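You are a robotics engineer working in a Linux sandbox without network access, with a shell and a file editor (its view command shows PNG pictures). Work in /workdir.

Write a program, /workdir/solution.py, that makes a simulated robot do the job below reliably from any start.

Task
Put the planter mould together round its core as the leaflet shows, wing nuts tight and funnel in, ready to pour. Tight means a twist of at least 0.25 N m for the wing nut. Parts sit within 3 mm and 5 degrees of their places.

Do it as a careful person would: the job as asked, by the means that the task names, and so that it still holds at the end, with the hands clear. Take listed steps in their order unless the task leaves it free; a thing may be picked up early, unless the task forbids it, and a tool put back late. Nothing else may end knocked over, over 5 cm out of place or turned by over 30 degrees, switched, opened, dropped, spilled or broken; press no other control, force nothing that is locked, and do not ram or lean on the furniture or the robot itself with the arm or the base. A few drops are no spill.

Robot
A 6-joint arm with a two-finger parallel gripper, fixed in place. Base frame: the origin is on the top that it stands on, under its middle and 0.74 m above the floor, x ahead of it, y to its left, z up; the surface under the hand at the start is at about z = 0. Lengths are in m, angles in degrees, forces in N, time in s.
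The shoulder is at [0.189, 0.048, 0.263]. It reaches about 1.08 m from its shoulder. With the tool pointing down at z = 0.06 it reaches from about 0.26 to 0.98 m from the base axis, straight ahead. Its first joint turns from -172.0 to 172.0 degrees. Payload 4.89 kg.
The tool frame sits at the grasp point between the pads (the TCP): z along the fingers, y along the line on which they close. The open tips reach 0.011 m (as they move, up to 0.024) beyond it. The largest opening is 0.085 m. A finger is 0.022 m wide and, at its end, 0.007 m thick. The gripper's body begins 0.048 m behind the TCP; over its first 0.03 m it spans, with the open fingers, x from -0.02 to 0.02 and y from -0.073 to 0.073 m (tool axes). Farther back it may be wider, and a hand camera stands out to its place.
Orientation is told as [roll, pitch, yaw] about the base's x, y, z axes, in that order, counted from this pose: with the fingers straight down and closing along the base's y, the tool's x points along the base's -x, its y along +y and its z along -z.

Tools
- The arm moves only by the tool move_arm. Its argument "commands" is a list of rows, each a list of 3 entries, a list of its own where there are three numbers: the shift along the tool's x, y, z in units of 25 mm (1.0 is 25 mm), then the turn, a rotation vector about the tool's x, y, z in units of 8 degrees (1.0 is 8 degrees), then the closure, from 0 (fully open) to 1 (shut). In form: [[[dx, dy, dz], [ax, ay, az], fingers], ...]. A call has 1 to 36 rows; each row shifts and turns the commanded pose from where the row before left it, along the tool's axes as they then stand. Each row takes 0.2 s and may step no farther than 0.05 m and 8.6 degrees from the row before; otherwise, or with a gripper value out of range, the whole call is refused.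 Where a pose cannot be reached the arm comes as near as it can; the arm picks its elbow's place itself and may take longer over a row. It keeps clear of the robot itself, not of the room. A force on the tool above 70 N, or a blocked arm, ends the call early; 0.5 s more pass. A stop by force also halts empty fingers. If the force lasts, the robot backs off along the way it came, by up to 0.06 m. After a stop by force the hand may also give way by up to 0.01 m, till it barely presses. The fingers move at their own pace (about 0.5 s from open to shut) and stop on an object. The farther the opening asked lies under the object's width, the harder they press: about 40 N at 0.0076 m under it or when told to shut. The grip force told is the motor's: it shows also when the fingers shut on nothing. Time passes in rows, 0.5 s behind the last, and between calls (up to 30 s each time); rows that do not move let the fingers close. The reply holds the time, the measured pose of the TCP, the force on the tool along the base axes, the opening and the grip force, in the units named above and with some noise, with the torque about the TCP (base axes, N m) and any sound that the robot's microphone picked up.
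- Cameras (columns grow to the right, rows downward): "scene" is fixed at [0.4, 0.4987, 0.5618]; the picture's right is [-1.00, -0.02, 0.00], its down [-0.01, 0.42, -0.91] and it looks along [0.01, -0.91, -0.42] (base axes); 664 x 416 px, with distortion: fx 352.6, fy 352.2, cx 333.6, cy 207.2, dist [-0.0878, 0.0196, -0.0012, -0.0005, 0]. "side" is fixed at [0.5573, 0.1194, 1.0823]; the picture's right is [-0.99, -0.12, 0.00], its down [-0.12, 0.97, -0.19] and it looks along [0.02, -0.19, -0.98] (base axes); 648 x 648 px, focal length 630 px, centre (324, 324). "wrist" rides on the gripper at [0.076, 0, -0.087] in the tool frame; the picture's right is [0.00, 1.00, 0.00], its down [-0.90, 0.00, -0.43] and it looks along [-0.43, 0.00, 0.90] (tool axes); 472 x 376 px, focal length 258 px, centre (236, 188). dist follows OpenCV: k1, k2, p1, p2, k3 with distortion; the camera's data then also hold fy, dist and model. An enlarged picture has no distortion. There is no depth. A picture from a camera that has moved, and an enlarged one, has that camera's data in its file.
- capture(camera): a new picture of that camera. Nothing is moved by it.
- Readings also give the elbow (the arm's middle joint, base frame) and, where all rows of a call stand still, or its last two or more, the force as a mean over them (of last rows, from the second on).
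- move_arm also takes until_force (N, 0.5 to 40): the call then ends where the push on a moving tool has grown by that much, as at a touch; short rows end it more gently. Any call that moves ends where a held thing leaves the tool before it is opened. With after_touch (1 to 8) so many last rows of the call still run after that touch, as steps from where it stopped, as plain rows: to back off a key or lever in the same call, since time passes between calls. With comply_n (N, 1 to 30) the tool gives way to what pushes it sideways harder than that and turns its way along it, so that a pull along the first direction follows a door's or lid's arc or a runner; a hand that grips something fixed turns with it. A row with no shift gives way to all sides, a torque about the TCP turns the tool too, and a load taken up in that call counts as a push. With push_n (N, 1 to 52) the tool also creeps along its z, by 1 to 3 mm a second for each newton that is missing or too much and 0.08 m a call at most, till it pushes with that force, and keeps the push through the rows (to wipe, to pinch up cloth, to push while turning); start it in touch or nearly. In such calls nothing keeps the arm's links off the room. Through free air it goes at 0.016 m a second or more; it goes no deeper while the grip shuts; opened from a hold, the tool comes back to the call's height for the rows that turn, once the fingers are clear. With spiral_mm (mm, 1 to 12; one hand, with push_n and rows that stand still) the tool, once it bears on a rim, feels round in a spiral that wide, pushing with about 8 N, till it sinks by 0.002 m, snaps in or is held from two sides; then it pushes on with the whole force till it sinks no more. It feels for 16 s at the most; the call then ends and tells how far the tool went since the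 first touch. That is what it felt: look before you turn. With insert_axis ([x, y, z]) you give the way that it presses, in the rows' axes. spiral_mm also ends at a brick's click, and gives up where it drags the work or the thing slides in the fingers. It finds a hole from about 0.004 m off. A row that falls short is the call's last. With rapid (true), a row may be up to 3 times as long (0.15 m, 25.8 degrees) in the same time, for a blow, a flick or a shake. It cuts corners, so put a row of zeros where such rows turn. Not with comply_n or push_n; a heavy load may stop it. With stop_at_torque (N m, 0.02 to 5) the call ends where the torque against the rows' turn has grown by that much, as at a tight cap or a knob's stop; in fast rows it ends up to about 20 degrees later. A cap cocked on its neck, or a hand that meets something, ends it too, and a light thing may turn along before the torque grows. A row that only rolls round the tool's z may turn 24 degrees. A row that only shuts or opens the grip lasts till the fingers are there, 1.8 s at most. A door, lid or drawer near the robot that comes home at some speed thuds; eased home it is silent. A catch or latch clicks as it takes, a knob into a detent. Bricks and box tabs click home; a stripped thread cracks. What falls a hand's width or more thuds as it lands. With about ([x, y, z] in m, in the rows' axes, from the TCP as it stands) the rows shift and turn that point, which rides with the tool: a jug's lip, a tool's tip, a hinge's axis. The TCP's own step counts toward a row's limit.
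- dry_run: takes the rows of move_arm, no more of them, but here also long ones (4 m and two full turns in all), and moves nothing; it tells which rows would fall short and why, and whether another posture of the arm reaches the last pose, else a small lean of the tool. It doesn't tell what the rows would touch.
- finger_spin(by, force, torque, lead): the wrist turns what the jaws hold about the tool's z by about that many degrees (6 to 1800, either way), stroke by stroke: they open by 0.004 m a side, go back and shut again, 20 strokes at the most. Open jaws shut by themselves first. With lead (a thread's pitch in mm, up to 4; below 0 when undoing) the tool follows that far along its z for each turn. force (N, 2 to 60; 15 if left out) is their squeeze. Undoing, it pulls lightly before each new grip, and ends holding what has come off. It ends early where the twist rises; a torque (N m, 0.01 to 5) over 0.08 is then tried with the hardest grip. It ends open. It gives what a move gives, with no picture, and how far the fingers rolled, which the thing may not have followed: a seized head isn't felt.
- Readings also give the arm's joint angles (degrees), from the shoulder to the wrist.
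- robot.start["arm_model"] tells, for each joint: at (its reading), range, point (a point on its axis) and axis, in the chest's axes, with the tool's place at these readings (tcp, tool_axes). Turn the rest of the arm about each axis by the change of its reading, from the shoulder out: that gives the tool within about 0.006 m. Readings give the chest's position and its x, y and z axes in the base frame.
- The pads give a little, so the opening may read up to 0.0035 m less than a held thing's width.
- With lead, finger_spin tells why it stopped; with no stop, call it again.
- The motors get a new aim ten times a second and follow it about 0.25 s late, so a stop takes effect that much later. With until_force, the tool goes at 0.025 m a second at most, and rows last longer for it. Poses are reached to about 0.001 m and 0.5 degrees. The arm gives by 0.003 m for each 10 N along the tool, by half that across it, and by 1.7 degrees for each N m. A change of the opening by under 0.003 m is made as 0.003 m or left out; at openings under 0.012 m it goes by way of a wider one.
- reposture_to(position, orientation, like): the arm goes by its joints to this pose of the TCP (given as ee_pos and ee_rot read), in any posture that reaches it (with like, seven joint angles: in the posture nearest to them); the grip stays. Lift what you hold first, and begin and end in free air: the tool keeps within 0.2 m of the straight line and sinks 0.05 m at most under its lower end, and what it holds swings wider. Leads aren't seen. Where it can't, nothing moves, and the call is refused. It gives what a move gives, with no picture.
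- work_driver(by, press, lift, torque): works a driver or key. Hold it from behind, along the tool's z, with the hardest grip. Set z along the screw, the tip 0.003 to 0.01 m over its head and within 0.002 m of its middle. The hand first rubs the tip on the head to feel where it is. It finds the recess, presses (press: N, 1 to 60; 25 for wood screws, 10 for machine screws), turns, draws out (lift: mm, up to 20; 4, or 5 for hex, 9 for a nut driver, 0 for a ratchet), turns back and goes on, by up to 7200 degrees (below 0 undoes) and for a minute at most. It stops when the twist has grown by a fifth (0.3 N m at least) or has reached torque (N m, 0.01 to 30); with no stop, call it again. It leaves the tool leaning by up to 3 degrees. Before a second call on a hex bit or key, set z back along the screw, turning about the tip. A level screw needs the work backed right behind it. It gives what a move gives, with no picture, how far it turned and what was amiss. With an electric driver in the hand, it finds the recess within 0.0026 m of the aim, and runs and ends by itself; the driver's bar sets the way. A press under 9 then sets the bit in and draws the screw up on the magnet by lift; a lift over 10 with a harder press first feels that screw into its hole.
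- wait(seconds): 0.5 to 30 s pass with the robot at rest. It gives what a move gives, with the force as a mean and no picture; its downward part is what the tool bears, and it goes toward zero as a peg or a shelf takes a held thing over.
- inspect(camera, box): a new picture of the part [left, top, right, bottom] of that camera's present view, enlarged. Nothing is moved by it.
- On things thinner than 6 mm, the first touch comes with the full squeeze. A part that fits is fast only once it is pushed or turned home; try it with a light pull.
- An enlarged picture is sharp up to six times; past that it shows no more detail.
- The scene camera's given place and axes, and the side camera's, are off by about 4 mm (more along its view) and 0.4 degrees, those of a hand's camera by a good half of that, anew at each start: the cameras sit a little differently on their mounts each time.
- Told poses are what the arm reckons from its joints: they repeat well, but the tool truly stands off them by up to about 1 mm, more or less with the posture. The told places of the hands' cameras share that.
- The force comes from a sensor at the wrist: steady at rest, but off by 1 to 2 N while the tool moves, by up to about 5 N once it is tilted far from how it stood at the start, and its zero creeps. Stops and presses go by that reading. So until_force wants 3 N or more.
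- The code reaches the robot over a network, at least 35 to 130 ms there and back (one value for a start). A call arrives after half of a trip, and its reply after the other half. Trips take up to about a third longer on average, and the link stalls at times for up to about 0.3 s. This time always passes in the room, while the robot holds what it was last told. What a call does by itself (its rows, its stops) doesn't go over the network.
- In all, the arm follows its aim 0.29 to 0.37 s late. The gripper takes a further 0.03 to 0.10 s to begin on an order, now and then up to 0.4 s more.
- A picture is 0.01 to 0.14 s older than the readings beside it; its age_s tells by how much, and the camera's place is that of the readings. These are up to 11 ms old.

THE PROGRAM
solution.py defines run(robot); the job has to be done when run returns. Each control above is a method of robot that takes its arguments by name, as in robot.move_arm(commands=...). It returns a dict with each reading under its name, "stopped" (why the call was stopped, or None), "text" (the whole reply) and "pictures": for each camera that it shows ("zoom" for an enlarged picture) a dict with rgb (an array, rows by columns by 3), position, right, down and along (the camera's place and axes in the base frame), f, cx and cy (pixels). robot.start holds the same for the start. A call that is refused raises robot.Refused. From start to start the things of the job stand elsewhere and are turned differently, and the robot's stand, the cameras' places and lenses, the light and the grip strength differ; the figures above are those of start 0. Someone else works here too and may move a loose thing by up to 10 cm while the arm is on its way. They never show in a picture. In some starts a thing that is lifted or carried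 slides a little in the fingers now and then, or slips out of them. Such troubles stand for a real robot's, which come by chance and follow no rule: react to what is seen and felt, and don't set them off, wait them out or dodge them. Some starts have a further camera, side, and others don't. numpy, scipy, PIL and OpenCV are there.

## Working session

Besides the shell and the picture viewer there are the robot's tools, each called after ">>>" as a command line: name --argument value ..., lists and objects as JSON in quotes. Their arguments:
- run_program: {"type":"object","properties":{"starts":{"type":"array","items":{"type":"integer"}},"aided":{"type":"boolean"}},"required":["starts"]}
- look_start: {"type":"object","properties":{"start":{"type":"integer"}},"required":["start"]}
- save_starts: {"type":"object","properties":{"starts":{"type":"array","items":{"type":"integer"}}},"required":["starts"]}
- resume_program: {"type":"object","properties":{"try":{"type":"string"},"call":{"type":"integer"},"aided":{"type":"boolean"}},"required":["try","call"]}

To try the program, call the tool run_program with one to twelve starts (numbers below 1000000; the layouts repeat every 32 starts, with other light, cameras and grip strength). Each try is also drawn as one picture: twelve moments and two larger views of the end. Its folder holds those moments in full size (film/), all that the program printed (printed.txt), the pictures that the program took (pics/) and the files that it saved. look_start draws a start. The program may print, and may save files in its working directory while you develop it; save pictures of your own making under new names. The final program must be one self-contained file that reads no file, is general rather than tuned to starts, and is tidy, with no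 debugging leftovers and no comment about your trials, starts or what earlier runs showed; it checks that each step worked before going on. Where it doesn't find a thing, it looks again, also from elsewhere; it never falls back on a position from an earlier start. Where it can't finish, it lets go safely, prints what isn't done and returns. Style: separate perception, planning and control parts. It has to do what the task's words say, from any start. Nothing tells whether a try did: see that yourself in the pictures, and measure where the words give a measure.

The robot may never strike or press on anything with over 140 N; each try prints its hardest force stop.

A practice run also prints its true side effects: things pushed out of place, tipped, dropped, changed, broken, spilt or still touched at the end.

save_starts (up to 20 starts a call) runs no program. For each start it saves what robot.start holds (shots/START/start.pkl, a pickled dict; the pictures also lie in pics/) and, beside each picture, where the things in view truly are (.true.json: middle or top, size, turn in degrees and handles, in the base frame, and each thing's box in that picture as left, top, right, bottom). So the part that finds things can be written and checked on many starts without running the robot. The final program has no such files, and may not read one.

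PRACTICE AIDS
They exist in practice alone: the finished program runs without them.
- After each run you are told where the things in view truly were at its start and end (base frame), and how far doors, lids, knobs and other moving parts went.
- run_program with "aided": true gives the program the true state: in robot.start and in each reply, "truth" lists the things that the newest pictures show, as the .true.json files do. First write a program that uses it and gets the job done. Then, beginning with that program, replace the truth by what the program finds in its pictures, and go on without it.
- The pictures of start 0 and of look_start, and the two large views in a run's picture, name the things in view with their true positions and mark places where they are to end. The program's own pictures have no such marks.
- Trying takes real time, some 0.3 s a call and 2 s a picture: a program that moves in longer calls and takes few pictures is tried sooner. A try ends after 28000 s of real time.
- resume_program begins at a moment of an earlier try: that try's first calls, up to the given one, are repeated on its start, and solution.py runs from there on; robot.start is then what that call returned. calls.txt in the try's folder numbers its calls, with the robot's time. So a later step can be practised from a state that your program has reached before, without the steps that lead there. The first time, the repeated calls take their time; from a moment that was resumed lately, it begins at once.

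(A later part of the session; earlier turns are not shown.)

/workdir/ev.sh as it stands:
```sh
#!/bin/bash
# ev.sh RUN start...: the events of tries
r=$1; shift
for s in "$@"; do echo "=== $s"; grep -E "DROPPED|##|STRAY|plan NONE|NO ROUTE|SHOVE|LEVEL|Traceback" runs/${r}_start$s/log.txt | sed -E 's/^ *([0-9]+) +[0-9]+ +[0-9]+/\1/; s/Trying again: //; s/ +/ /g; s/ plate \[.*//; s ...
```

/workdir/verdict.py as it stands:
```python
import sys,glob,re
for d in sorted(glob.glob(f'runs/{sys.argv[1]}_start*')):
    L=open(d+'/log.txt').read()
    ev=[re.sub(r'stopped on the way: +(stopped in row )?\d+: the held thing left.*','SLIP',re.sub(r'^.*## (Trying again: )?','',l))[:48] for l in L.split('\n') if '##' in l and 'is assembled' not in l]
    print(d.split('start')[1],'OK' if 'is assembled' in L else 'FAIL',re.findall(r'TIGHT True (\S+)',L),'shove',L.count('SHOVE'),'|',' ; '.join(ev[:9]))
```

>>> run_program --starts '[1088,1089,1090,1091,1092,1093,1094,1095,1096,1097,1098,1099]'

```text
start 1088: the program ran to its end; ended at 840 s after 522 calls; force stops 0; side effects: none; picture: runs/033_start1088/film.png
truly, at the start (base frame, m): clamping plate middle [0.614, -0.204, 0.066], turned 82.0 degrees; foot piece middle [0.791, -0.193, 0.017], turned -179.0 degrees; core middle [0.866, -0.092, 0.03], turned -7.0 degrees; side piece middle [0.342, -0.252, 0.033], turned 16.0 degrees; side piece middle [0.211, -0.025, 0.033], turned 162.0 degrees; side piece middle [0.448, -0.378, 0.033], turned 126.0 degrees; side piece middle [0.426, 0.017, 0.033], turned 2.0 degrees; collar middle [0.789, -0.344, 0.017], turned -177.0 degrees; clamp bar middle [0.218, -0.342, 0.007], turned 57.0 degrees; sprue funnel middle [0.911, -0.227, 0.024], turned 151.0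 degrees; wing nut middle [0.484, -0.116, 0.008], turned -96.0 degrees; wing nut middle [0.429, -0.289, 0.008], turned -22.0 degrees; leaflet middle [0.554, -0.532, 0.133], turned -178.0 degrees; plaster planter middle [0.13, -0.55, 0.026], turned 180.0 degrees
truly, at the end (base frame, m): clamping plate middle [0.614, -0.204, 0.066], turned 83.0 degrees; foot piece middle [0.613, -0.204, 0.034], turned 172.0 degrees; core middle [0.613, -0.204, 0.069], turned -48.0 degrees; side piece middle [0.633, -0.23, 0.058], turned -97.0 degrees; side piece middle [0.64, -0.185, 0.058], turned -8.0 degrees; side piece middle [0.594, -0.178, 0.058], turned 82.0 degrees; side piece middle [0.587, -0.224, 0.058], turned 173.0 degrees; collar middle [0.613, -0.204, 0.09], turned 175.0 degrees; clamp bar middle [0.614, -0.205, 0.115], turned 82.0 degrees; sprue funnel middle [0.614, -0.205, 0.132], turned 145.0 degrees; wing nut middle [0.603, -0.283, 0.133], turned 7.0 degrees; wing nut middle [0.624, -0.125, 0.133], turned 20.0 degrees
Trying again: no free way.
Trying again: the wing nut slipped out of the fingers.
The mould is assembled, the wing nuts are tight and the funnel is in.

start 1089: the program ran to its end; ended at 832 s after 522 calls; force stops 0; side effects: none; picture: runs/033_start1089/film.png
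truly, at the start (base frame, m): clamping plate middle [0.476, -0.236, 0.066], turned -120.0 degrees; foot piece middle [0.309, -0.039, 0.017], turned -30.0 degrees; core middle [0.328, 0.212, 0.03], turned -27.0 degrees; side piece middle [0.524, -0.454, 0.033], turned 57.0 degrees; side piece middle [0.873, -0.441, 0.033], turned -158.0 degrees; side piece middle [0.619, -0.402, 0.033], turned 165.0 degrees; side piece middle [0.847, -0.224, 0.033], turned -11.0 degrees; collar middle [0.478, 0.052, 0.017], turned -65.0 degrees; clamp bar middle [0.72, -0.237, 0.007], turned 141.0 degrees; sprue funnel middle [0.437, 0.247, 0.024], turned 99.0 degrees; wing nut middle [0.711, -0.342, 0.008], turned 169.0 degrees; wing nut middle [0.748, -0.459, 0.008], turned 102.0 degrees; funnel rest middle [0.371, 0.138, 0.012], turned -45.0 degrees; leaflet middle [0.728, 0.086, 0.133], turned -46.0 degrees
truly, at the end (base frame, m): clamping plate middle [0.475, -0.236, 0.066], turned -120.0 degrees; foot piece middle [0.475, -0.237, 0.034], turned -120.0 degrees; core middle [0.475, -0.236, 0.069], turned -89.0 degrees; side piece middle [0.443, -0.244, 0.058], turned 149.0 degrees; side piece middle [0.506, -0.228, 0.058], turned -30.0 degrees; side piece middle [0.467, -0.204, 0.058], turned 60.0 degrees; side piece middle [0.483, -0.269, 0.058], turned -120.0 degrees; collar middle [0.475, -0.236, 0.09], turned -95.0 degrees; clamp bar middle [0.475, -0.236, 0.115], turned 59.0 degrees; sprue funnel middle [0.475, -0.236, 0.132], turned 23.0 degrees; wing nut middle [0.434, -0.305, 0.133], turned 160.0 degrees; wing nut middle [0.515, -0.167, 0.133], turned -108.0 degrees
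Trying again: the wing nut slipped out of the fingers.
The mould is assembled, the wing nuts are tight and the funnel is in.

start 1090: the program ran to its end; ended at 893 s after 569 calls; force stops 0; side effects: none; picture: runs/033_start1090/film.png
truly, at the start (base frame, m): clamping plate middle [0.131, -0.567, 0.066], turned -169.0 degrees; foot piece middle [0.214, -0.33, 0.017], turned 105.0 degrees; core middle [0.442, -0.267, 0.03], turned -112.0 degrees; side piece middle [0.462, -0.834, 0.033], turned 164.0 degrees; side piece middle [0.393, -0.763, 0.033], turned -4.0 degrees; side piece middle [0.249, -0.715, 0.033], turned -122.0 degrees; side piece middle [0.038, -0.748, 0.033], turned 155.0 degrees; collar middle [0.343, -0.318, 0.017], turned -84.0 degrees; clamp bar middle [0.392, -0.602, 0.007], turned -96.0 degrees; sprue funnel middle [0.462, -0.12, 0.024], turned -66.0 degrees; wing nut middle [0.395, -0.444, 0.008], turned -116.0 degrees; wing nut middle [0.326, -0.485, 0.008], turned 144.0 degrees; leaflet middle [0.575, -0.547, 0.133], turned -91.0 degrees
truly, at the end (base frame, m): clamping plate middle [0.131, -0.567, 0.066], turned -169.0 degrees; foot piece middle [0.131, -0.568, 0.034], turned 101.0 degrees; core middle [0.131, -0.568, 0.069], turned -130.0 degrees; side piece middle [0.158, -0.586, 0.058], turned -79.0 degrees; side piece middle [0.112, -0.595, 0.058], turned -169.0 degrees; side piece middle [0.149, -0.54, 0.058], turned 11.0 degrees; side piece middle [0.104, -0.549, 0.058], turned 100.0 degrees; collar middle [0.131, -0.568, 0.09], turned -73.0 degrees; clamp bar middle [0.131, -0.568, 0.115], turned -169.0 degrees; sprue funnel middle [0.131, -0.568, 0.132], turned -130.0 degrees; wing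 nut middle [0.209, -0.552, 0.133], turned 22.0 degrees; wing nut middle [0.052, -0.582, 0.133], turned 100.0 degrees; funnel rest middle [0.36, -0.215, 0.012], turned -90.0 degrees
Trying again: the foot piece lies otherwise than planned for.
Trying again: stopped on the way: stopped in row 1: the held thing left the tool; the commanded pose is now the measured one.
Trying again: the fingers did not close on the wing nut as planned.
Trying again: stopped on the way: stopped in row 6: the held thing left the tool; the commanded pose is now the measured one.
The mould is assembled, the wing nuts are tight and the funnel is in.

start 1091: the program ran to its end; ended at 856 s after 532 calls; force stops 0; side effects: none; picture: runs/033_start1091/film.png
truly, at the start (base frame, m): clamping plate middle [0.452, -0.27, 0.066], turned 56.0 degrees; foot piece middle [0.324, -0.145, 0.017], turned -53.0 degrees; core middle [0.315, 0.143, 0.03], turned 139.0 degrees; side piece middle [0.753, -0.328, 0.033], turned -15.0 degrees; side piece middle [0.629, -0.537, 0.033], turned 81.0 degrees; side piece middle [0.67, -0.385, 0.033], turned 36.0 degrees; side piece middle [0.922, -0.341, 0.033], turned 163.0 degrees; collar middle [0.408, -0.042, 0.017], turned -118.0 degrees; clamp bar middle [0.612, -0.16, 0.007], turned -28.0 degrees; sprue funnel middle [0.465, 0.128, 0.024], turned 174.0 degrees; wing nut middle [0.649, -0.62, 0.008], turned 85.0 degrees; wing nut middle [0.845, -0.439, 0.008], turned 87.0 degrees; funnel rest middle [0.371, 0.067, 0.012], turned -45.0 degrees; leaflet middle [0.772, -0.025, 0.133], turned -41.0 degrees
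truly, at the end (base frame, m): clamping plate middle [0.451, -0.269, 0.066], turned 55.0 degrees; foot piece middle [0.451, -0.269, 0.034], turned -35.0 degrees; core middle [0.451, -0.27, 0.069], turned 73.0 degrees; side piece middle [0.419, -0.275, 0.058], turned 145.0 degrees; side piece middle [0.456, -0.301, 0.058], turned -125.0 degrees; side piece middle [0.445, -0.238, 0.058], turned 55.0 degrees; side piece middle [0.483, -0.264, 0.058], turned -35.0 degrees; collar middle [0.451, -0.27, 0.09], turned -154.0 degrees; clamp bar middle [0.451, -0.27, 0.115], turned -125.0 degrees; sprue funnel middle [0.452, -0.27, 0.132], turned 139.0 degrees; wing nut middle [0.405, -0.335, 0.133], turned 156.0 degrees; wing nut middle [0.496, -0.203, 0.133], turned -115.0 degrees
The mould is assembled, the wing nuts are tight and the funnel is in.

start 1092: the program ran to its end; ended at 932 s after 550 calls; force stops 0; side effects: none; picture: runs/033_start1092/film.png
truly, at the start (base frame, m): clamping plate middle [0.173, -0.533, 0.066], turned -12.0 degrees; foot piece middle [0.168, -0.322, 0.017], turned -91.0 degrees; core middle [0.168, -0.21, 0.03], turned 82.0 degrees; side piece middle [0.077, -0.864, 0.033], turned -103.0 degrees; side piece middle [0.246, -0.801, 0.033], turned 126.0 degrees; side piece middle [0.358, -0.702, 0.033], turned 45.0 degrees; side piece middle [0.431, -0.86, 0.033], turned 136.0 degrees; collar middle [0.352, -0.35, 0.017], turned -126.0 degrees; clamp bar middle [0.407, -0.553, 0.007], turned -88.0 degrees; sprue funnel middle [0.527, -0.199, 0.024], turned -30.0 degrees; wing nut middle [0.428, -0.777, 0.008], turned -51.0 degrees; wing nut middle [0.026, -0.698, 0.008], turned 129.0 degrees
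truly, at the end (base frame, m): clamping plate middle [0.177, -0.532, 0.066], turned -11.0 degrees; foot piece middle [0.177, -0.532, 0.034], turned -101.0 degrees; core middle [0.177, -0.533, 0.069], turned 99.0 degrees; side piece middle [0.204, -0.514, 0.058], turned -11.0 degrees; side piece middle [0.195, -0.56, 0.058], turned -102.0 degrees; side piece middle [0.15, -0.55, 0.058], turned 168.0 degrees; side piece middle [0.159, -0.505, 0.058], turned 79.0 degrees; collar middle [0.178, -0.533, 0.09], turned 177.0 degrees; clamp bar middle [0.177, -0.532, 0.115], turned 169.0 degrees; sprue funnel middle [0.177, -0.533, 0.132], turned -86.0 degrees; wing nut middle [0.099, -0.517, 0.133], turned 131.0 degrees; wing nut middle [0.256, -0.548, 0.133], turned -136.0 degrees
Trying again: the wing nut lies otherwise than planned for.
Trying again: the fingers did not close on the wing nut as planned.
The mould is assembled, the wing nuts are tight and the funnel is in.

start 1093: the program ran to its end; ended at 798 s after 499 calls; force stops 0; side effects: none; picture: runs/033_start1093/film.png
truly, at the start (base frame, m): clamping plate middle [0.265, -0.504, 0.066], turned -92.0 degrees; foot piece middle [0.183, -0.264, 0.017], turned -85.0 degrees; core middle [0.25, -0.043, 0.03], turned -71.0 degrees; side piece middle [0.295, -0.706, 0.033], turned 121.0 degrees; side piece middle [0.209, -0.824, 0.033], turned -109.0 degrees; side piece middle [0.126, -0.609, 0.033], turned 152.0 degrees; side piece middle [0.135, -0.769, 0.033], turned 94.0 degrees; collar middle [0.36, -0.287, 0.017], turned 131.0 degrees; clamp bar middle [0.385, -0.5, 0.007], turned -90.0 degrees; sprue funnel middle [0.441, -0.071, 0.024], turned -17.0 degrees; wing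 nut middle [0.121, -0.387, 0.008], turned -167.0 degrees; wing nut middle [0.418, -0.637, 0.008], turned -118.0 degrees
truly, at the end (base frame, m): clamping plate middle [0.265, -0.504, 0.066], turned -92.0 degrees; foot piece middle [0.265, -0.505, 0.034], turned -92.0 degrees; core middle [0.265, -0.505, 0.069], turned -119.0 degrees; side piece middle [0.24, -0.527, 0.058], turned 178.0 degrees; side piece middle [0.288, -0.483, 0.058], turned -2.0 degrees; side piece middle [0.242, -0.481, 0.058], turned 89.0 degrees; side piece middle [0.287, -0.529, 0.058], turned -92.0 degrees; collar middle [0.265, -0.505, 0.09], turned 115.0 degrees; clamp bar middle [0.265, -0.505, 0.115], turned -92.0 degrees; sprue funnel middle [0.265, -0.505, 0.132], turned -64.0 degrees; wing nut middle [0.263, -0.584, 0.133], turned 100.0 degrees; wing nut middle [0.268, -0.424, 0.133], turned 69.0 degrees; leaflet middle [0.58, -0.467, 0.133], turned -92.0 degrees
The mould is assembled, the wing nuts are tight and the funnel is in.

start 1094: the program ran to its end; ended at 860 s after 556 calls; force stops 0; side effects: none; picture: runs/033_start1094/film.png
truly, at the start (base frame, m): clamping plate middle [0.203, -0.567, 0.066], turned -91.0 degrees; foot piece middle [0.159, -0.286, 0.017], turned -51.0 degrees; core middle [0.373, -0.281, 0.03], turned 175.0 degrees; side piece middle [0.509, -0.731, 0.033], turned 19.0 degrees; side piece middle [-0.014, -0.814, 0.033], turned -6.0 degrees; side piece middle [0.224, -0.789, 0.033], turned -108.0 degrees; side piece middle [0.131, -0.84, 0.033], turned -50.0 degrees; collar middle [0.359, -0.375, 0.017], turned 98.0 degrees; clamp bar middle [0.379, -0.821, 0.007], turned -104.0 degrees; sprue funnel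 middle [0.314, -0.127, 0.017], turned 128.0 degrees; wing nut middle [0.129, -0.765, 0.008], turned 113.0 degrees; wing nut middle [0.048, -0.642, 0.008], turned -164.0 degrees; funnel rest middle [0.303, -0.193, 0.012], turned -64.0 degrees; leaflet middle [0.543, -0.419, 0.133], turned -91.0 degrees
truly, at the end (base frame, m): clamping plate middle [0.203, -0.567, 0.066], turned -91.0 degrees; foot piece middle [0.204, -0.567, 0.034], turned -91.0 degrees; core middle [0.203, -0.568, 0.069], turned 142.0 degrees; side piece middle [0.227, -0.545, 0.058], turned 0.0 degrees; side piece middle [0.226, -0.591, 0.058], turned -91.0 degrees; side piece middle [0.18, -0.544, 0.058], turned 88.0 degrees; side piece middle [0.18, -0.59, 0.058], turned 179.0 degrees; collar middle [0.203, -0.569, 0.09], turned 5.0 degrees; clamp bar middle [0.204, -0.568, 0.115], turned -91.0 degrees; sprue funnel middle [0.203, -0.568, 0.132], turned 45.0 degrees; wing nut middle [0.204, -0.487, 0.133], turned 115.0 degrees; wing nut middle [0.202, -0.647, 0.133], turned 86.0 degrees; leaflet middle [0.543, -0.419, 0.133], turned -91.0 degrees
The mould is assembled, the wing nuts are tight and the funnel is in.

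start 1095: the program ran to its end; ended at 1040 s after 622 calls; force stops 0; side effects: none; picture: runs/033_start1095/film.png
truly, at the start (base frame, m): clamping plate middle [0.245, -0.5, 0.066], turned -90.0 degrees; foot piece middle [0.085, -0.379, 0.017], turned 178.0 degrees; core middle [0.289, -0.173, 0.03], turned -16.0 degrees; side piece middle [0.371, -0.661, 0.033], turned -23.0 degrees; side piece middle [0.29, -0.862, 0.033], turned 161.0 degrees; side piece middle [0.123, -0.652, 0.033], turned 24.0 degrees; side piece middle [0.496, -0.842, 0.033], turned -78.0 degrees; collar middle [0.281, -0.291, 0.017], turned -130.0 degrees; clamp bar middle [0.401, -0.503, 0.007], turned -95.0 degrees; sprue funnel middle [0.339, -0.139, 0.017], turned -107.0 degrees; wing nut middle [0.135, -0.763, 0.008], turned -65.0 degrees; wing nut middle [0.201, -0.646, 0.008], turned -7.0 degrees; funnel rest middle [0.407, -0.15, 0.012], turned -110.0 degrees
truly, at the end (base frame, m): clamping plate middle [0.245, -0.5, 0.066], turned -90.0 degrees; foot piece middle [0.246, -0.5, 0.034], turned -90.0 degrees; core middle [0.245, -0.5, 0.069], turned -32.0 degrees; side piece middle [0.222, -0.522, 0.058], turned 179.0 degrees; side piece middle [0.268, -0.524, 0.058], turned -91.0 degrees; side piece middle [0.223, -0.476, 0.058], turned 89.0 degrees; side piece middle [0.27, -0.477, 0.058], turned 0.0 degrees; collar middle [0.246, -0.5, 0.09], turned 141.0 degrees; clamp bar middle [0.245, -0.5, 0.115], turned -90.0 degrees; sprue funnel middle [0.245, -0.5, 0.132], turned 155.0 degrees; wing nut middle [0.245, -0.42, 0.133], turned -83.0 degrees; wing nut middle [0.245, -0.58, 0.133], turned 102.0 degrees; leaflet middle [0.579, -0.505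, 0.133], turned -94.0 degrees
Trying again: stopped on the way: stopped in row 10: the held thing left the tool; the commanded pose is now the measured one.
Trying again: stopped on the way: stopped in row 4: the held thing left the tool; the commanded pose is now the measured one.
Trying again: stopped on the way: stopped in row 10: the held thing left the tool; the commanded pose is now the measured one.
Trying again: the wing nut slipped out of the fingers.
Trying again: stopped on the way: stopped in row 8: the held thing left the tool; the commanded pose is now the measured one.
Trying again: stopped on the way: stopped in row 2: the held thing left the tool; the commanded pose is now the measured one.
The mould is assembled, the wing nuts are tight and the funnel is in.

start 1096: the program ran to its end; ended at 853 s after 531 calls; force stops 0; side effects: none; picture: runs/033_start1096/film.png
truly, at the start (base frame, m): clamping plate middle [0.54, -0.313, 0.066], turned 37.0 degrees; foot piece middle [0.297, -0.232, 0.017], turned 62.0 degrees; core middle [0.407, 0.142, 0.03], turned 162.0 degrees; side piece middle [0.669, -0.46, 0.033], turned -123.0 degrees; side piece middle [0.918, -0.416, 0.033], turned 145.0 degrees; side piece middle [0.765, -0.362, 0.033], turned 51.0 degrees; side piece middle [0.57, -0.597, 0.033], turned 81.0 degrees; collar middle [0.452, -0.143, 0.017], turned -30.0 degrees; clamp bar middle [0.699, -0.22, 0.007], turned -46.0 degrees; sprue funnel middle [0.482, -0.013, 0.024], turned 139.0 degrees; wing nut middle [0.708, -0.552, 0.008], turned -89.0 degrees; wing nut middle [0.684, -0.334, 0.008], turned -138.0 degrees; funnel rest middle [0.371, 0.067, 0.012], turned -45.0 degrees; leaflet middle [0.809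, -0.05, 0.133], turned -45.0 degrees
truly, at the end (base frame, m): clamping plate middle [0.538, -0.313, 0.066], turned 36.0 degrees; foot piece middle [0.538, -0.312, 0.034], turned 36.0 degrees; core middle [0.538, -0.312, 0.069], turned 107.0 degrees; side piece middle [0.543, -0.279, 0.058], turned 36.0 degrees; side piece middle [0.571, -0.317, 0.058], turned -54.0 degrees; side piece middle [0.506, -0.307, 0.058], turned 126.0 degrees; side piece middle [0.533, -0.344, 0.058], turned -144.0 degrees; collar middle [0.539, -0.312, 0.09], turned 2.0 degrees; clamp bar middle [0.538, -0.313, 0.115], turned -144.0 degrees; sprue funnel middle [0.539, -0.312, 0.132], turned 130.0 degrees; wing nut middle [0.602, -0.265, 0.133], turned 167.0 degrees; wing nut middle [0.473, -0.36, 0.133], turned 137.0 degrees
Trying again: the side piece is not where it was seen.
Trying again: the wing nut slipped out of the fingers.
The mould is assembled, the wing nuts are tight and the funnel is in.

start 1097: the program ran to its end; ended at 956 s after 640 calls; force stops 0; side effects: none; picture: runs/033_start1097/film.png
truly, at the start (base frame, m): clamping plate middle [0.536, -0.125, 0.066], turned -101.0 degrees; foot piece middle [0.755, -0.078, 0.017], turned -139.0 degrees; core middle [0.949, -0.424, 0.03], turned 106.0 degrees; side piece middle [0.389, 0.029, 0.033], turned -111.0 degrees; side piece middle [0.289, -0.112, 0.033], turned 52.0 degrees; side piece middle [0.356, -0.238, 0.033], turned 90.0 degrees; side piece middle [0.288, -0.233, 0.033], turned 68.0 degrees; collar middle [0.758, -0.334, 0.017], turned -65.0 degrees; clamp bar middle [0.566, -0.357, 0.007], turned 13.0 degrees; sprue funnel middle [0.961, -0.175, 0.024], turned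 119.0 degrees; wing nut middle [0.133, -0.307, 0.008], turned -158.0 degrees; wing nut middle [0.19, -0.247, 0.008], turned 25.0 degrees; leaflet middle [0.593, -0.536, 0.133], turned 180.0 degrees; plaster planter middle [0.13, -0.55, 0.026], turned 180.0 degrees
truly, at the end (base frame, m): clamping plate middle [0.535, -0.125, 0.066], turned -101.0 degrees; foot piece middle [0.535, -0.125, 0.034], turned 169.0 degrees; core middle [0.535, -0.125, 0.069], turned -173.0 degrees; side piece middle [0.508, -0.143, 0.058], turned 168.0 degrees; side piece middle [0.554, -0.153, 0.058], turned -102.0 degrees; side piece middle [0.518, -0.098, 0.058], turned 79.0 degrees; side piece middle [0.563, -0.107, 0.058], turned -12.0 degrees; collar middle [0.537, -0.126, 0.09], turned -78.0 degrees; clamp bar middle [0.536, -0.126, 0.115], turned 79.0 degrees; sprue funnel middle [0.536, -0.125, 0.132], turned 138.0 degrees; wing nut middle [0.551, -0.046, 0.133], turned -109.0 degrees; wing nut middle [0.52, -0.203, 0.133], turned 120.0 degrees; funnel rest middle [0.885, -0.31, 0.012], turned 180.0 degrees
Trying again: the side piece slipped out of the fingers.
Trying again: the side piece slipped out of the fingers.
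Trying again: the side piece slipped out of the fingers.
The mould is assembled, the wing nuts are tight and the funnel is in.

start 1098: the program ran to its end; ended at 990 s after 586 calls; force stops 0; side effects: none; picture: runs/033_start1098/film.png
truly, at the start (base frame, m): clamping plate middle [0.356, -0.338, 0.066], turned -132.0 degrees; foot piece middle [0.245, -0.202, 0.017], turned -49.0 degrees; core middle [0.184, -0.093, 0.03], turned 105.0 degrees; side piece middle [0.744, -0.576, 0.033], turned -90.0 degrees; side piece middle [0.429, -0.472, 0.033], turned 122.0 degrees; side piece middle [0.524, -0.42, 0.033], turned 45.0 degrees; side piece middle [0.692, -0.502, 0.033], turned 86.0 degrees; collar middle [0.394, -0.053, 0.017], turned -33.0 degrees; clamp bar middle [0.563, -0.197, 0.007], turned -60.0 degrees; sprue funnel middle [0.388, 0.103, 0.024], turned -83.0 degrees; wing nut middle [0.859, -0.378, 0.008], turned 151.0 degrees; wing nut middle [0.652, -0.4, 0.008], turned -86.0 degrees
truly, at the end (base frame, m): clamping plate middle [0.356, -0.338, 0.066], turned -132.0 degrees; foot piece middle [0.355, -0.338, 0.034], turned -132.0 degrees; core middle [0.355, -0.338, 0.069], turned 91.0 degrees; side piece middle [0.387, -0.337, 0.058], turned -42.0 degrees; side piece middle [0.353, -0.306, 0.058], turned 48.0 degrees; side piece middle [0.321, -0.339, 0.058], turned 137.0 degrees; side piece middle [0.355, -0.371, 0.058], turned -132.0 degrees; collar middle [0.355, -0.339, 0.09], turned -93.0 degrees; clamp bar middle [0.355, -0.338, 0.115], turned -132.0 degrees; sprue funnel middle [0.356, -0.338, 0.132], turned 153.0 degrees; wing nut middle [0.409, -0.278, 0.133], turned -107.0 degrees; wing nut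 middle [0.302, -0.397, 0.133], turned 24.0 degrees; funnel rest middle [0.301, -0.004, 0.012], turned -45.0 degrees
Trying again: stopped on the way: stopped in row 7: the held thing left the tool; the commanded pose is now the measured one.
Trying again: the fingers did not close on the wing nut as planned.
Trying again: the wing nut lies otherwise than planned for.
Trying again: the wing nut slipped out of the fingers.
Trying again: stopped on the way: stopped in row 7: the held thing left the tool; the commanded pose is now the measured one.
The mould is assembled, the wing nuts are tight and the funnel is in.

start 1099: the program ran to its end; ended at 906 s after 538 calls; force stops 0; side effects: none; picture: runs/033_start1099/film.png
truly, at the start (base frame, m): clamping plate middle [0.543, -0.133, 0.066], turned 106.0 degrees; foot piece middle [0.733, -0.162, 0.017], turned 165.0 degrees; core middle [0.839, -0.138, 0.03], turned -77.0 degrees; side piece middle [0.137, -0.267, 0.033], turned -70.0 degrees; side piece middle [0.193, -0.439, 0.033], turned -87.0 degrees; side piece middle [0.34, -0.24, 0.033], turned -13.0 degrees; side piece middle [0.387, -0.05, 0.033], turned 179.0 degrees; collar middle [0.736, -0.34, 0.017], turned 179.0 degrees; clamp bar middle [0.488, -0.338, 0.007], turned 23.0 degrees; sprue funnel middle [0.953, -0.28, 0.024], turned 14.0 degrees; wing nut middle [0.252, -0.007, 0.008], turned -17.0 degrees; wing nut middle [0.322, -0.375, 0.008], turned -62.0 degrees
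truly, at the end (base frame, m): clamping plate middle [0.542, -0.133, 0.066], turned 106.0 degrees; foot piece middle [0.542, -0.134, 0.034], turned -164.0 degrees; core middle [0.542, -0.134, 0.069], turned -93.0 degrees; side piece middle [0.57, -0.149, 0.058], turned -74.0 degrees; side piece middle [0.558, -0.105, 0.058], turned 16.0 degrees; side piece middle [0.526, -0.162, 0.058], turned -164.0 degrees; side piece middle [0.513, -0.118, 0.058], turned 105.0 degrees; collar middle [0.541, -0.135, 0.09], turned -168.0 degrees; clamp bar middle [0.543, -0.134, 0.115], turned 106.0 degrees; sprue funnel middle [0.542, -0.134, 0.132], turned 1.0 degrees; wing nut middle [0.564, -0.21, 0.133], turned 88.0 degrees; wing nut middle [0.521, -0.056, 0.133], turned -78.0 degrees
Trying again: the clamp bar slipped out of the fingers.
The mould is assembled, the wing nuts are tight and the funnel is in.
```

```bash
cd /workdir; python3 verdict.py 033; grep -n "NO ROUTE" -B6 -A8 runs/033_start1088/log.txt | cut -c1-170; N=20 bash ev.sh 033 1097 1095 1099
```

```text
1088 OK ['0.55', '0.54'] shove 0 | no free way. ; the wing nut slipped out of the fingers.
1089 OK ['0.68', '0.47'] shove 0 | the wing nut slipped out of the fingers.
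1090 OK ['0.47', '0.63'] shove 0 | the foot piece lies otherwise than planned for. ; SLIP ; the fingers did not close on the wing nut as pla ; SLIP
1091 OK ['0.68', '0.53'] shove 0 | 
1092 OK ['0.75', '0.71'] shove 0 | the wing nut lies otherwise than planned for. ; the fingers did not close on the wing nut as pla
1093 OK ['0.59', '0.62'] shove 0 | 
1094 OK ['0.58', '0.61'] shove 0 | 
1095 OK ['0.54', '0.61'] shove 0 | SLIP ; SLIP ; SLIP ; the wing nut slipped out of the fingers. ; SLIP ; SLIP
1096 OK ['0.58', '0.58'] shove 0 | the side piece is not where it was seen. ; the wing nut slipped out of the fingers.
1097 OK ['0.50', '0.70'] shove 0 | the side piece slipped out of the fingers. ; the side piece slipped out of the fingers. ; the side piece slipped out of the fingers.
1098 OK ['0.53', '0.59'] shove 0 | SLIP ; the fingers did not close on the wing nut as pla ; the wing nut lies otherwise than planned for. ; the wing nut slipped out of the fingers. ; SLIP
1099 OK ['0.67', '0.65'] shove 0 | the clamp bar slipped out of the fingers.
233- 258   385   55    mv 8 {'until_force': 8} z44.0 off [ 0.3  0.3 -0.9  0.1 -0.3  0.4] F [ 1.8 -0.1 -0.4] Tz -0.01 w56.9 q6 -36 
234- 259   387   55    mv 5 {'until_force': 8} z27.1 off [-0.5  0.1 -0.4  0.1 -0.5  0.3] F [ 1.8 -0.7 -0.7] Tz 0.01 w56.9 q6 -34 
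235- 260   388   55    mv 7 {'until_force': 4} z21.6 off [-0.5  0.1 -0.1  0.1 -0.5  0.3] F [ 2.3 -0.5  0.3] Tz 0.00 w56.9 q6 -34 STOP stopped in row 6: the force on the t
236- 261   389   55    mv 1  z24.4 off [-0.3  0.1 -0.3  0.2 -0.2  0.3] F [ 2.1 -1.  -0.9] Tz 0.01 w56.9 q6 -34 
237- 262   391   55    mv 1  z24.3 off [-0.5  0.2 -0.4  0.3 -0.1  0.2] F [ 1.5 -0.7 -1.1] Tz 0.00 w42.0 q6 -34 
238- 263   392   55    mv 1  z24.3 off [-0.5  0.2 -0.4  0.3 -0.1  0.2] F [ 1.4 -0.8 -0.7] Tz 0.00 w42.0 q6 -34 
239: 264   393   55  NO ROUTE [ 478. -117.   50.] [ 589. -296.  157.] None
240- 264   393   55 ## Trying again: no free way.
241- 265   394   55    mv 1  z64.1 off [-0.4  0.3 -0.6  0.2 -0.1  0.2] F [ 2.3 -0.4 -1.6] Tz -0.01 w42.0 q6 -34 
242- 266   397   55    mv 11 {'until_force': 5} z24.3 off [-0.1  0.3  0.1  0.3 -0.1  0.2] F [ 1.4 -0.3 -0.3] Tz -0.01 w42.0 q6 -34 STOP stopped in row 11: the force on th
243- 267   398   55    mv 1  z24.3 off [-0.1  0.3  0.1  0.3 -0.1  0.2] F [ 1.2 -0.5 -0.7] Tz 0.00 w55.9 q6 -34 
244- 268   400   55 == ADVANCE wing nut rss 324
245- 269   403   55  see [ 484. -117.    8.] 0.33 True tilt 0
246- 271   403   56   rec o100 0.81 wing@484,-120,8 y-95 r2 like 0.94
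247- 271   403   56  observed o101 eye [ 402. -117.  326.]  foreign 418 | funn@911,-228,24 y0 r0, wing@428,-290,8 y-21 r1, wing@484,-120,8 y-95 r2
=== 1097
=== 1095
163 ## REAL SLIP
176 ## REAL SLIP
238 ## REAL SLIP
=== 1099
```

View /workdir/runs/033_start1095/film.png

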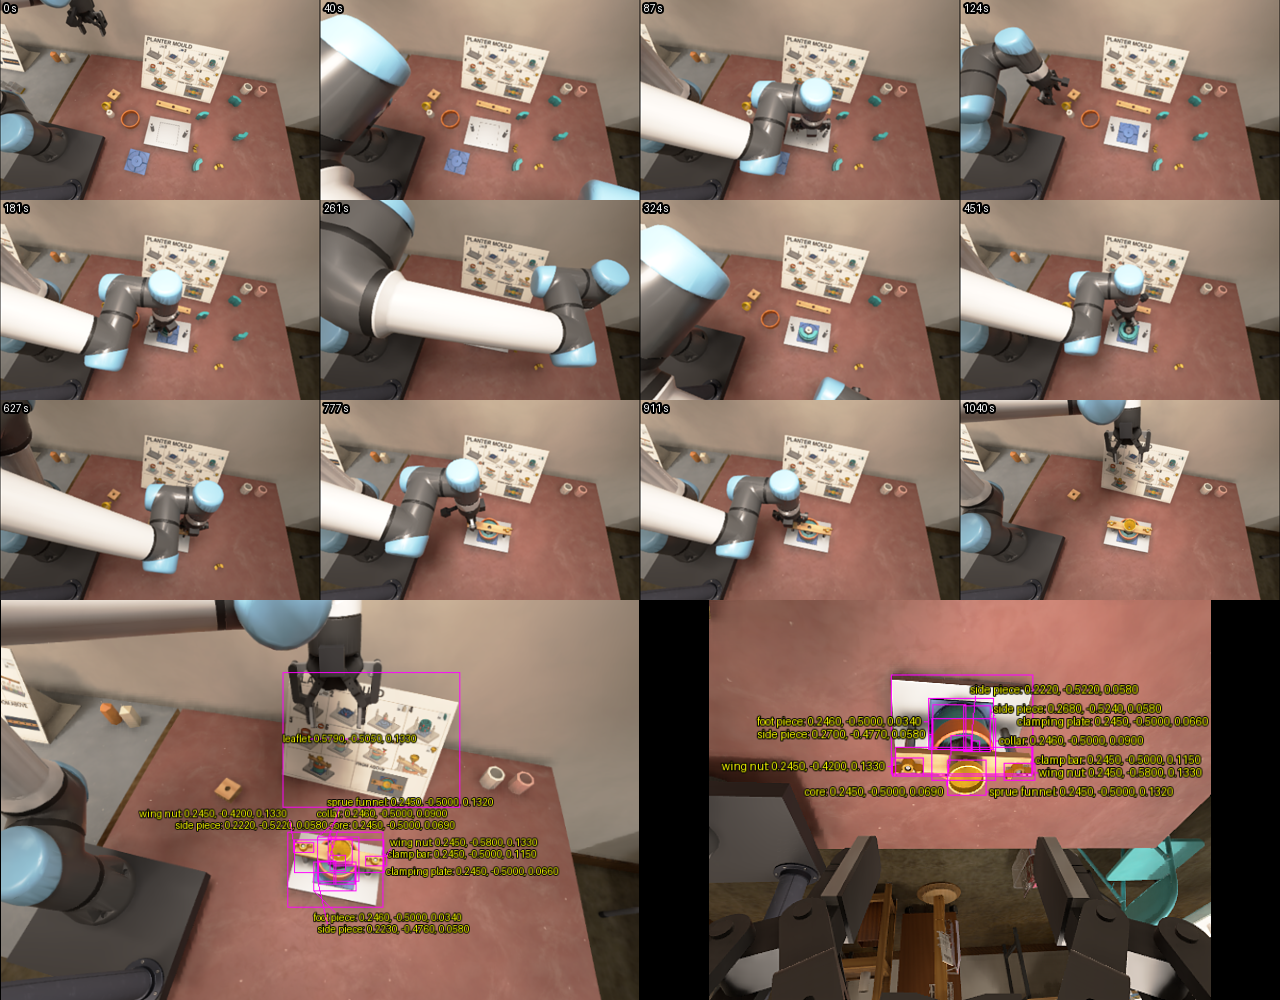

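```bash
cd /workdir && ls && wc -l src/*
```

```text
P.pkl
P2.pkl
P3.pkl
build.py
cand0.pkl
cand1.pkl
ctx.sh
dev
e.py
ed.py
ev.sh
geo
lg.sh
log.txt
m_scene0.png
m_scene1.png
m_side0.png
m_side1.png
mont.py
o1.txt
o2.txt
pics
plan_all.sh
runs
shots
slips.py
snap
solution.py
src
st.sh
start0
t.py
t2.py
t_1036.py
t_cand.py
t_dry.py
t_first.py
t_hue.py
t_inv.py
t_inv2.py
t_leaf.py
t_list.py
t_nutpick.py
t_out.py
t_plan.py
t_rests.py
t_route.py
t_s2.py
t_shove.py
t_stray.py
t_tr.py
t_why2.py
truthlib.py
v.png
v1.png
v2.png
verdict.py
whyplan.py
whyroute.py
   185 src/a_geometry.py
   170 src/b_parts.py
   320 src/c1_pictures.py
   192 src/c2_recognition.py
   242 src/c3_world.py
    91 src/d_kinematics.py
   180 src/e1_space.py
   190 src/e2_grasps.py
   108 src/e3_seats.py
   129 src/f_arm.py
   193 src/g1_scout.py
   275 src/g2_hand.py
   155 src/h_job.py
  2430 total
```

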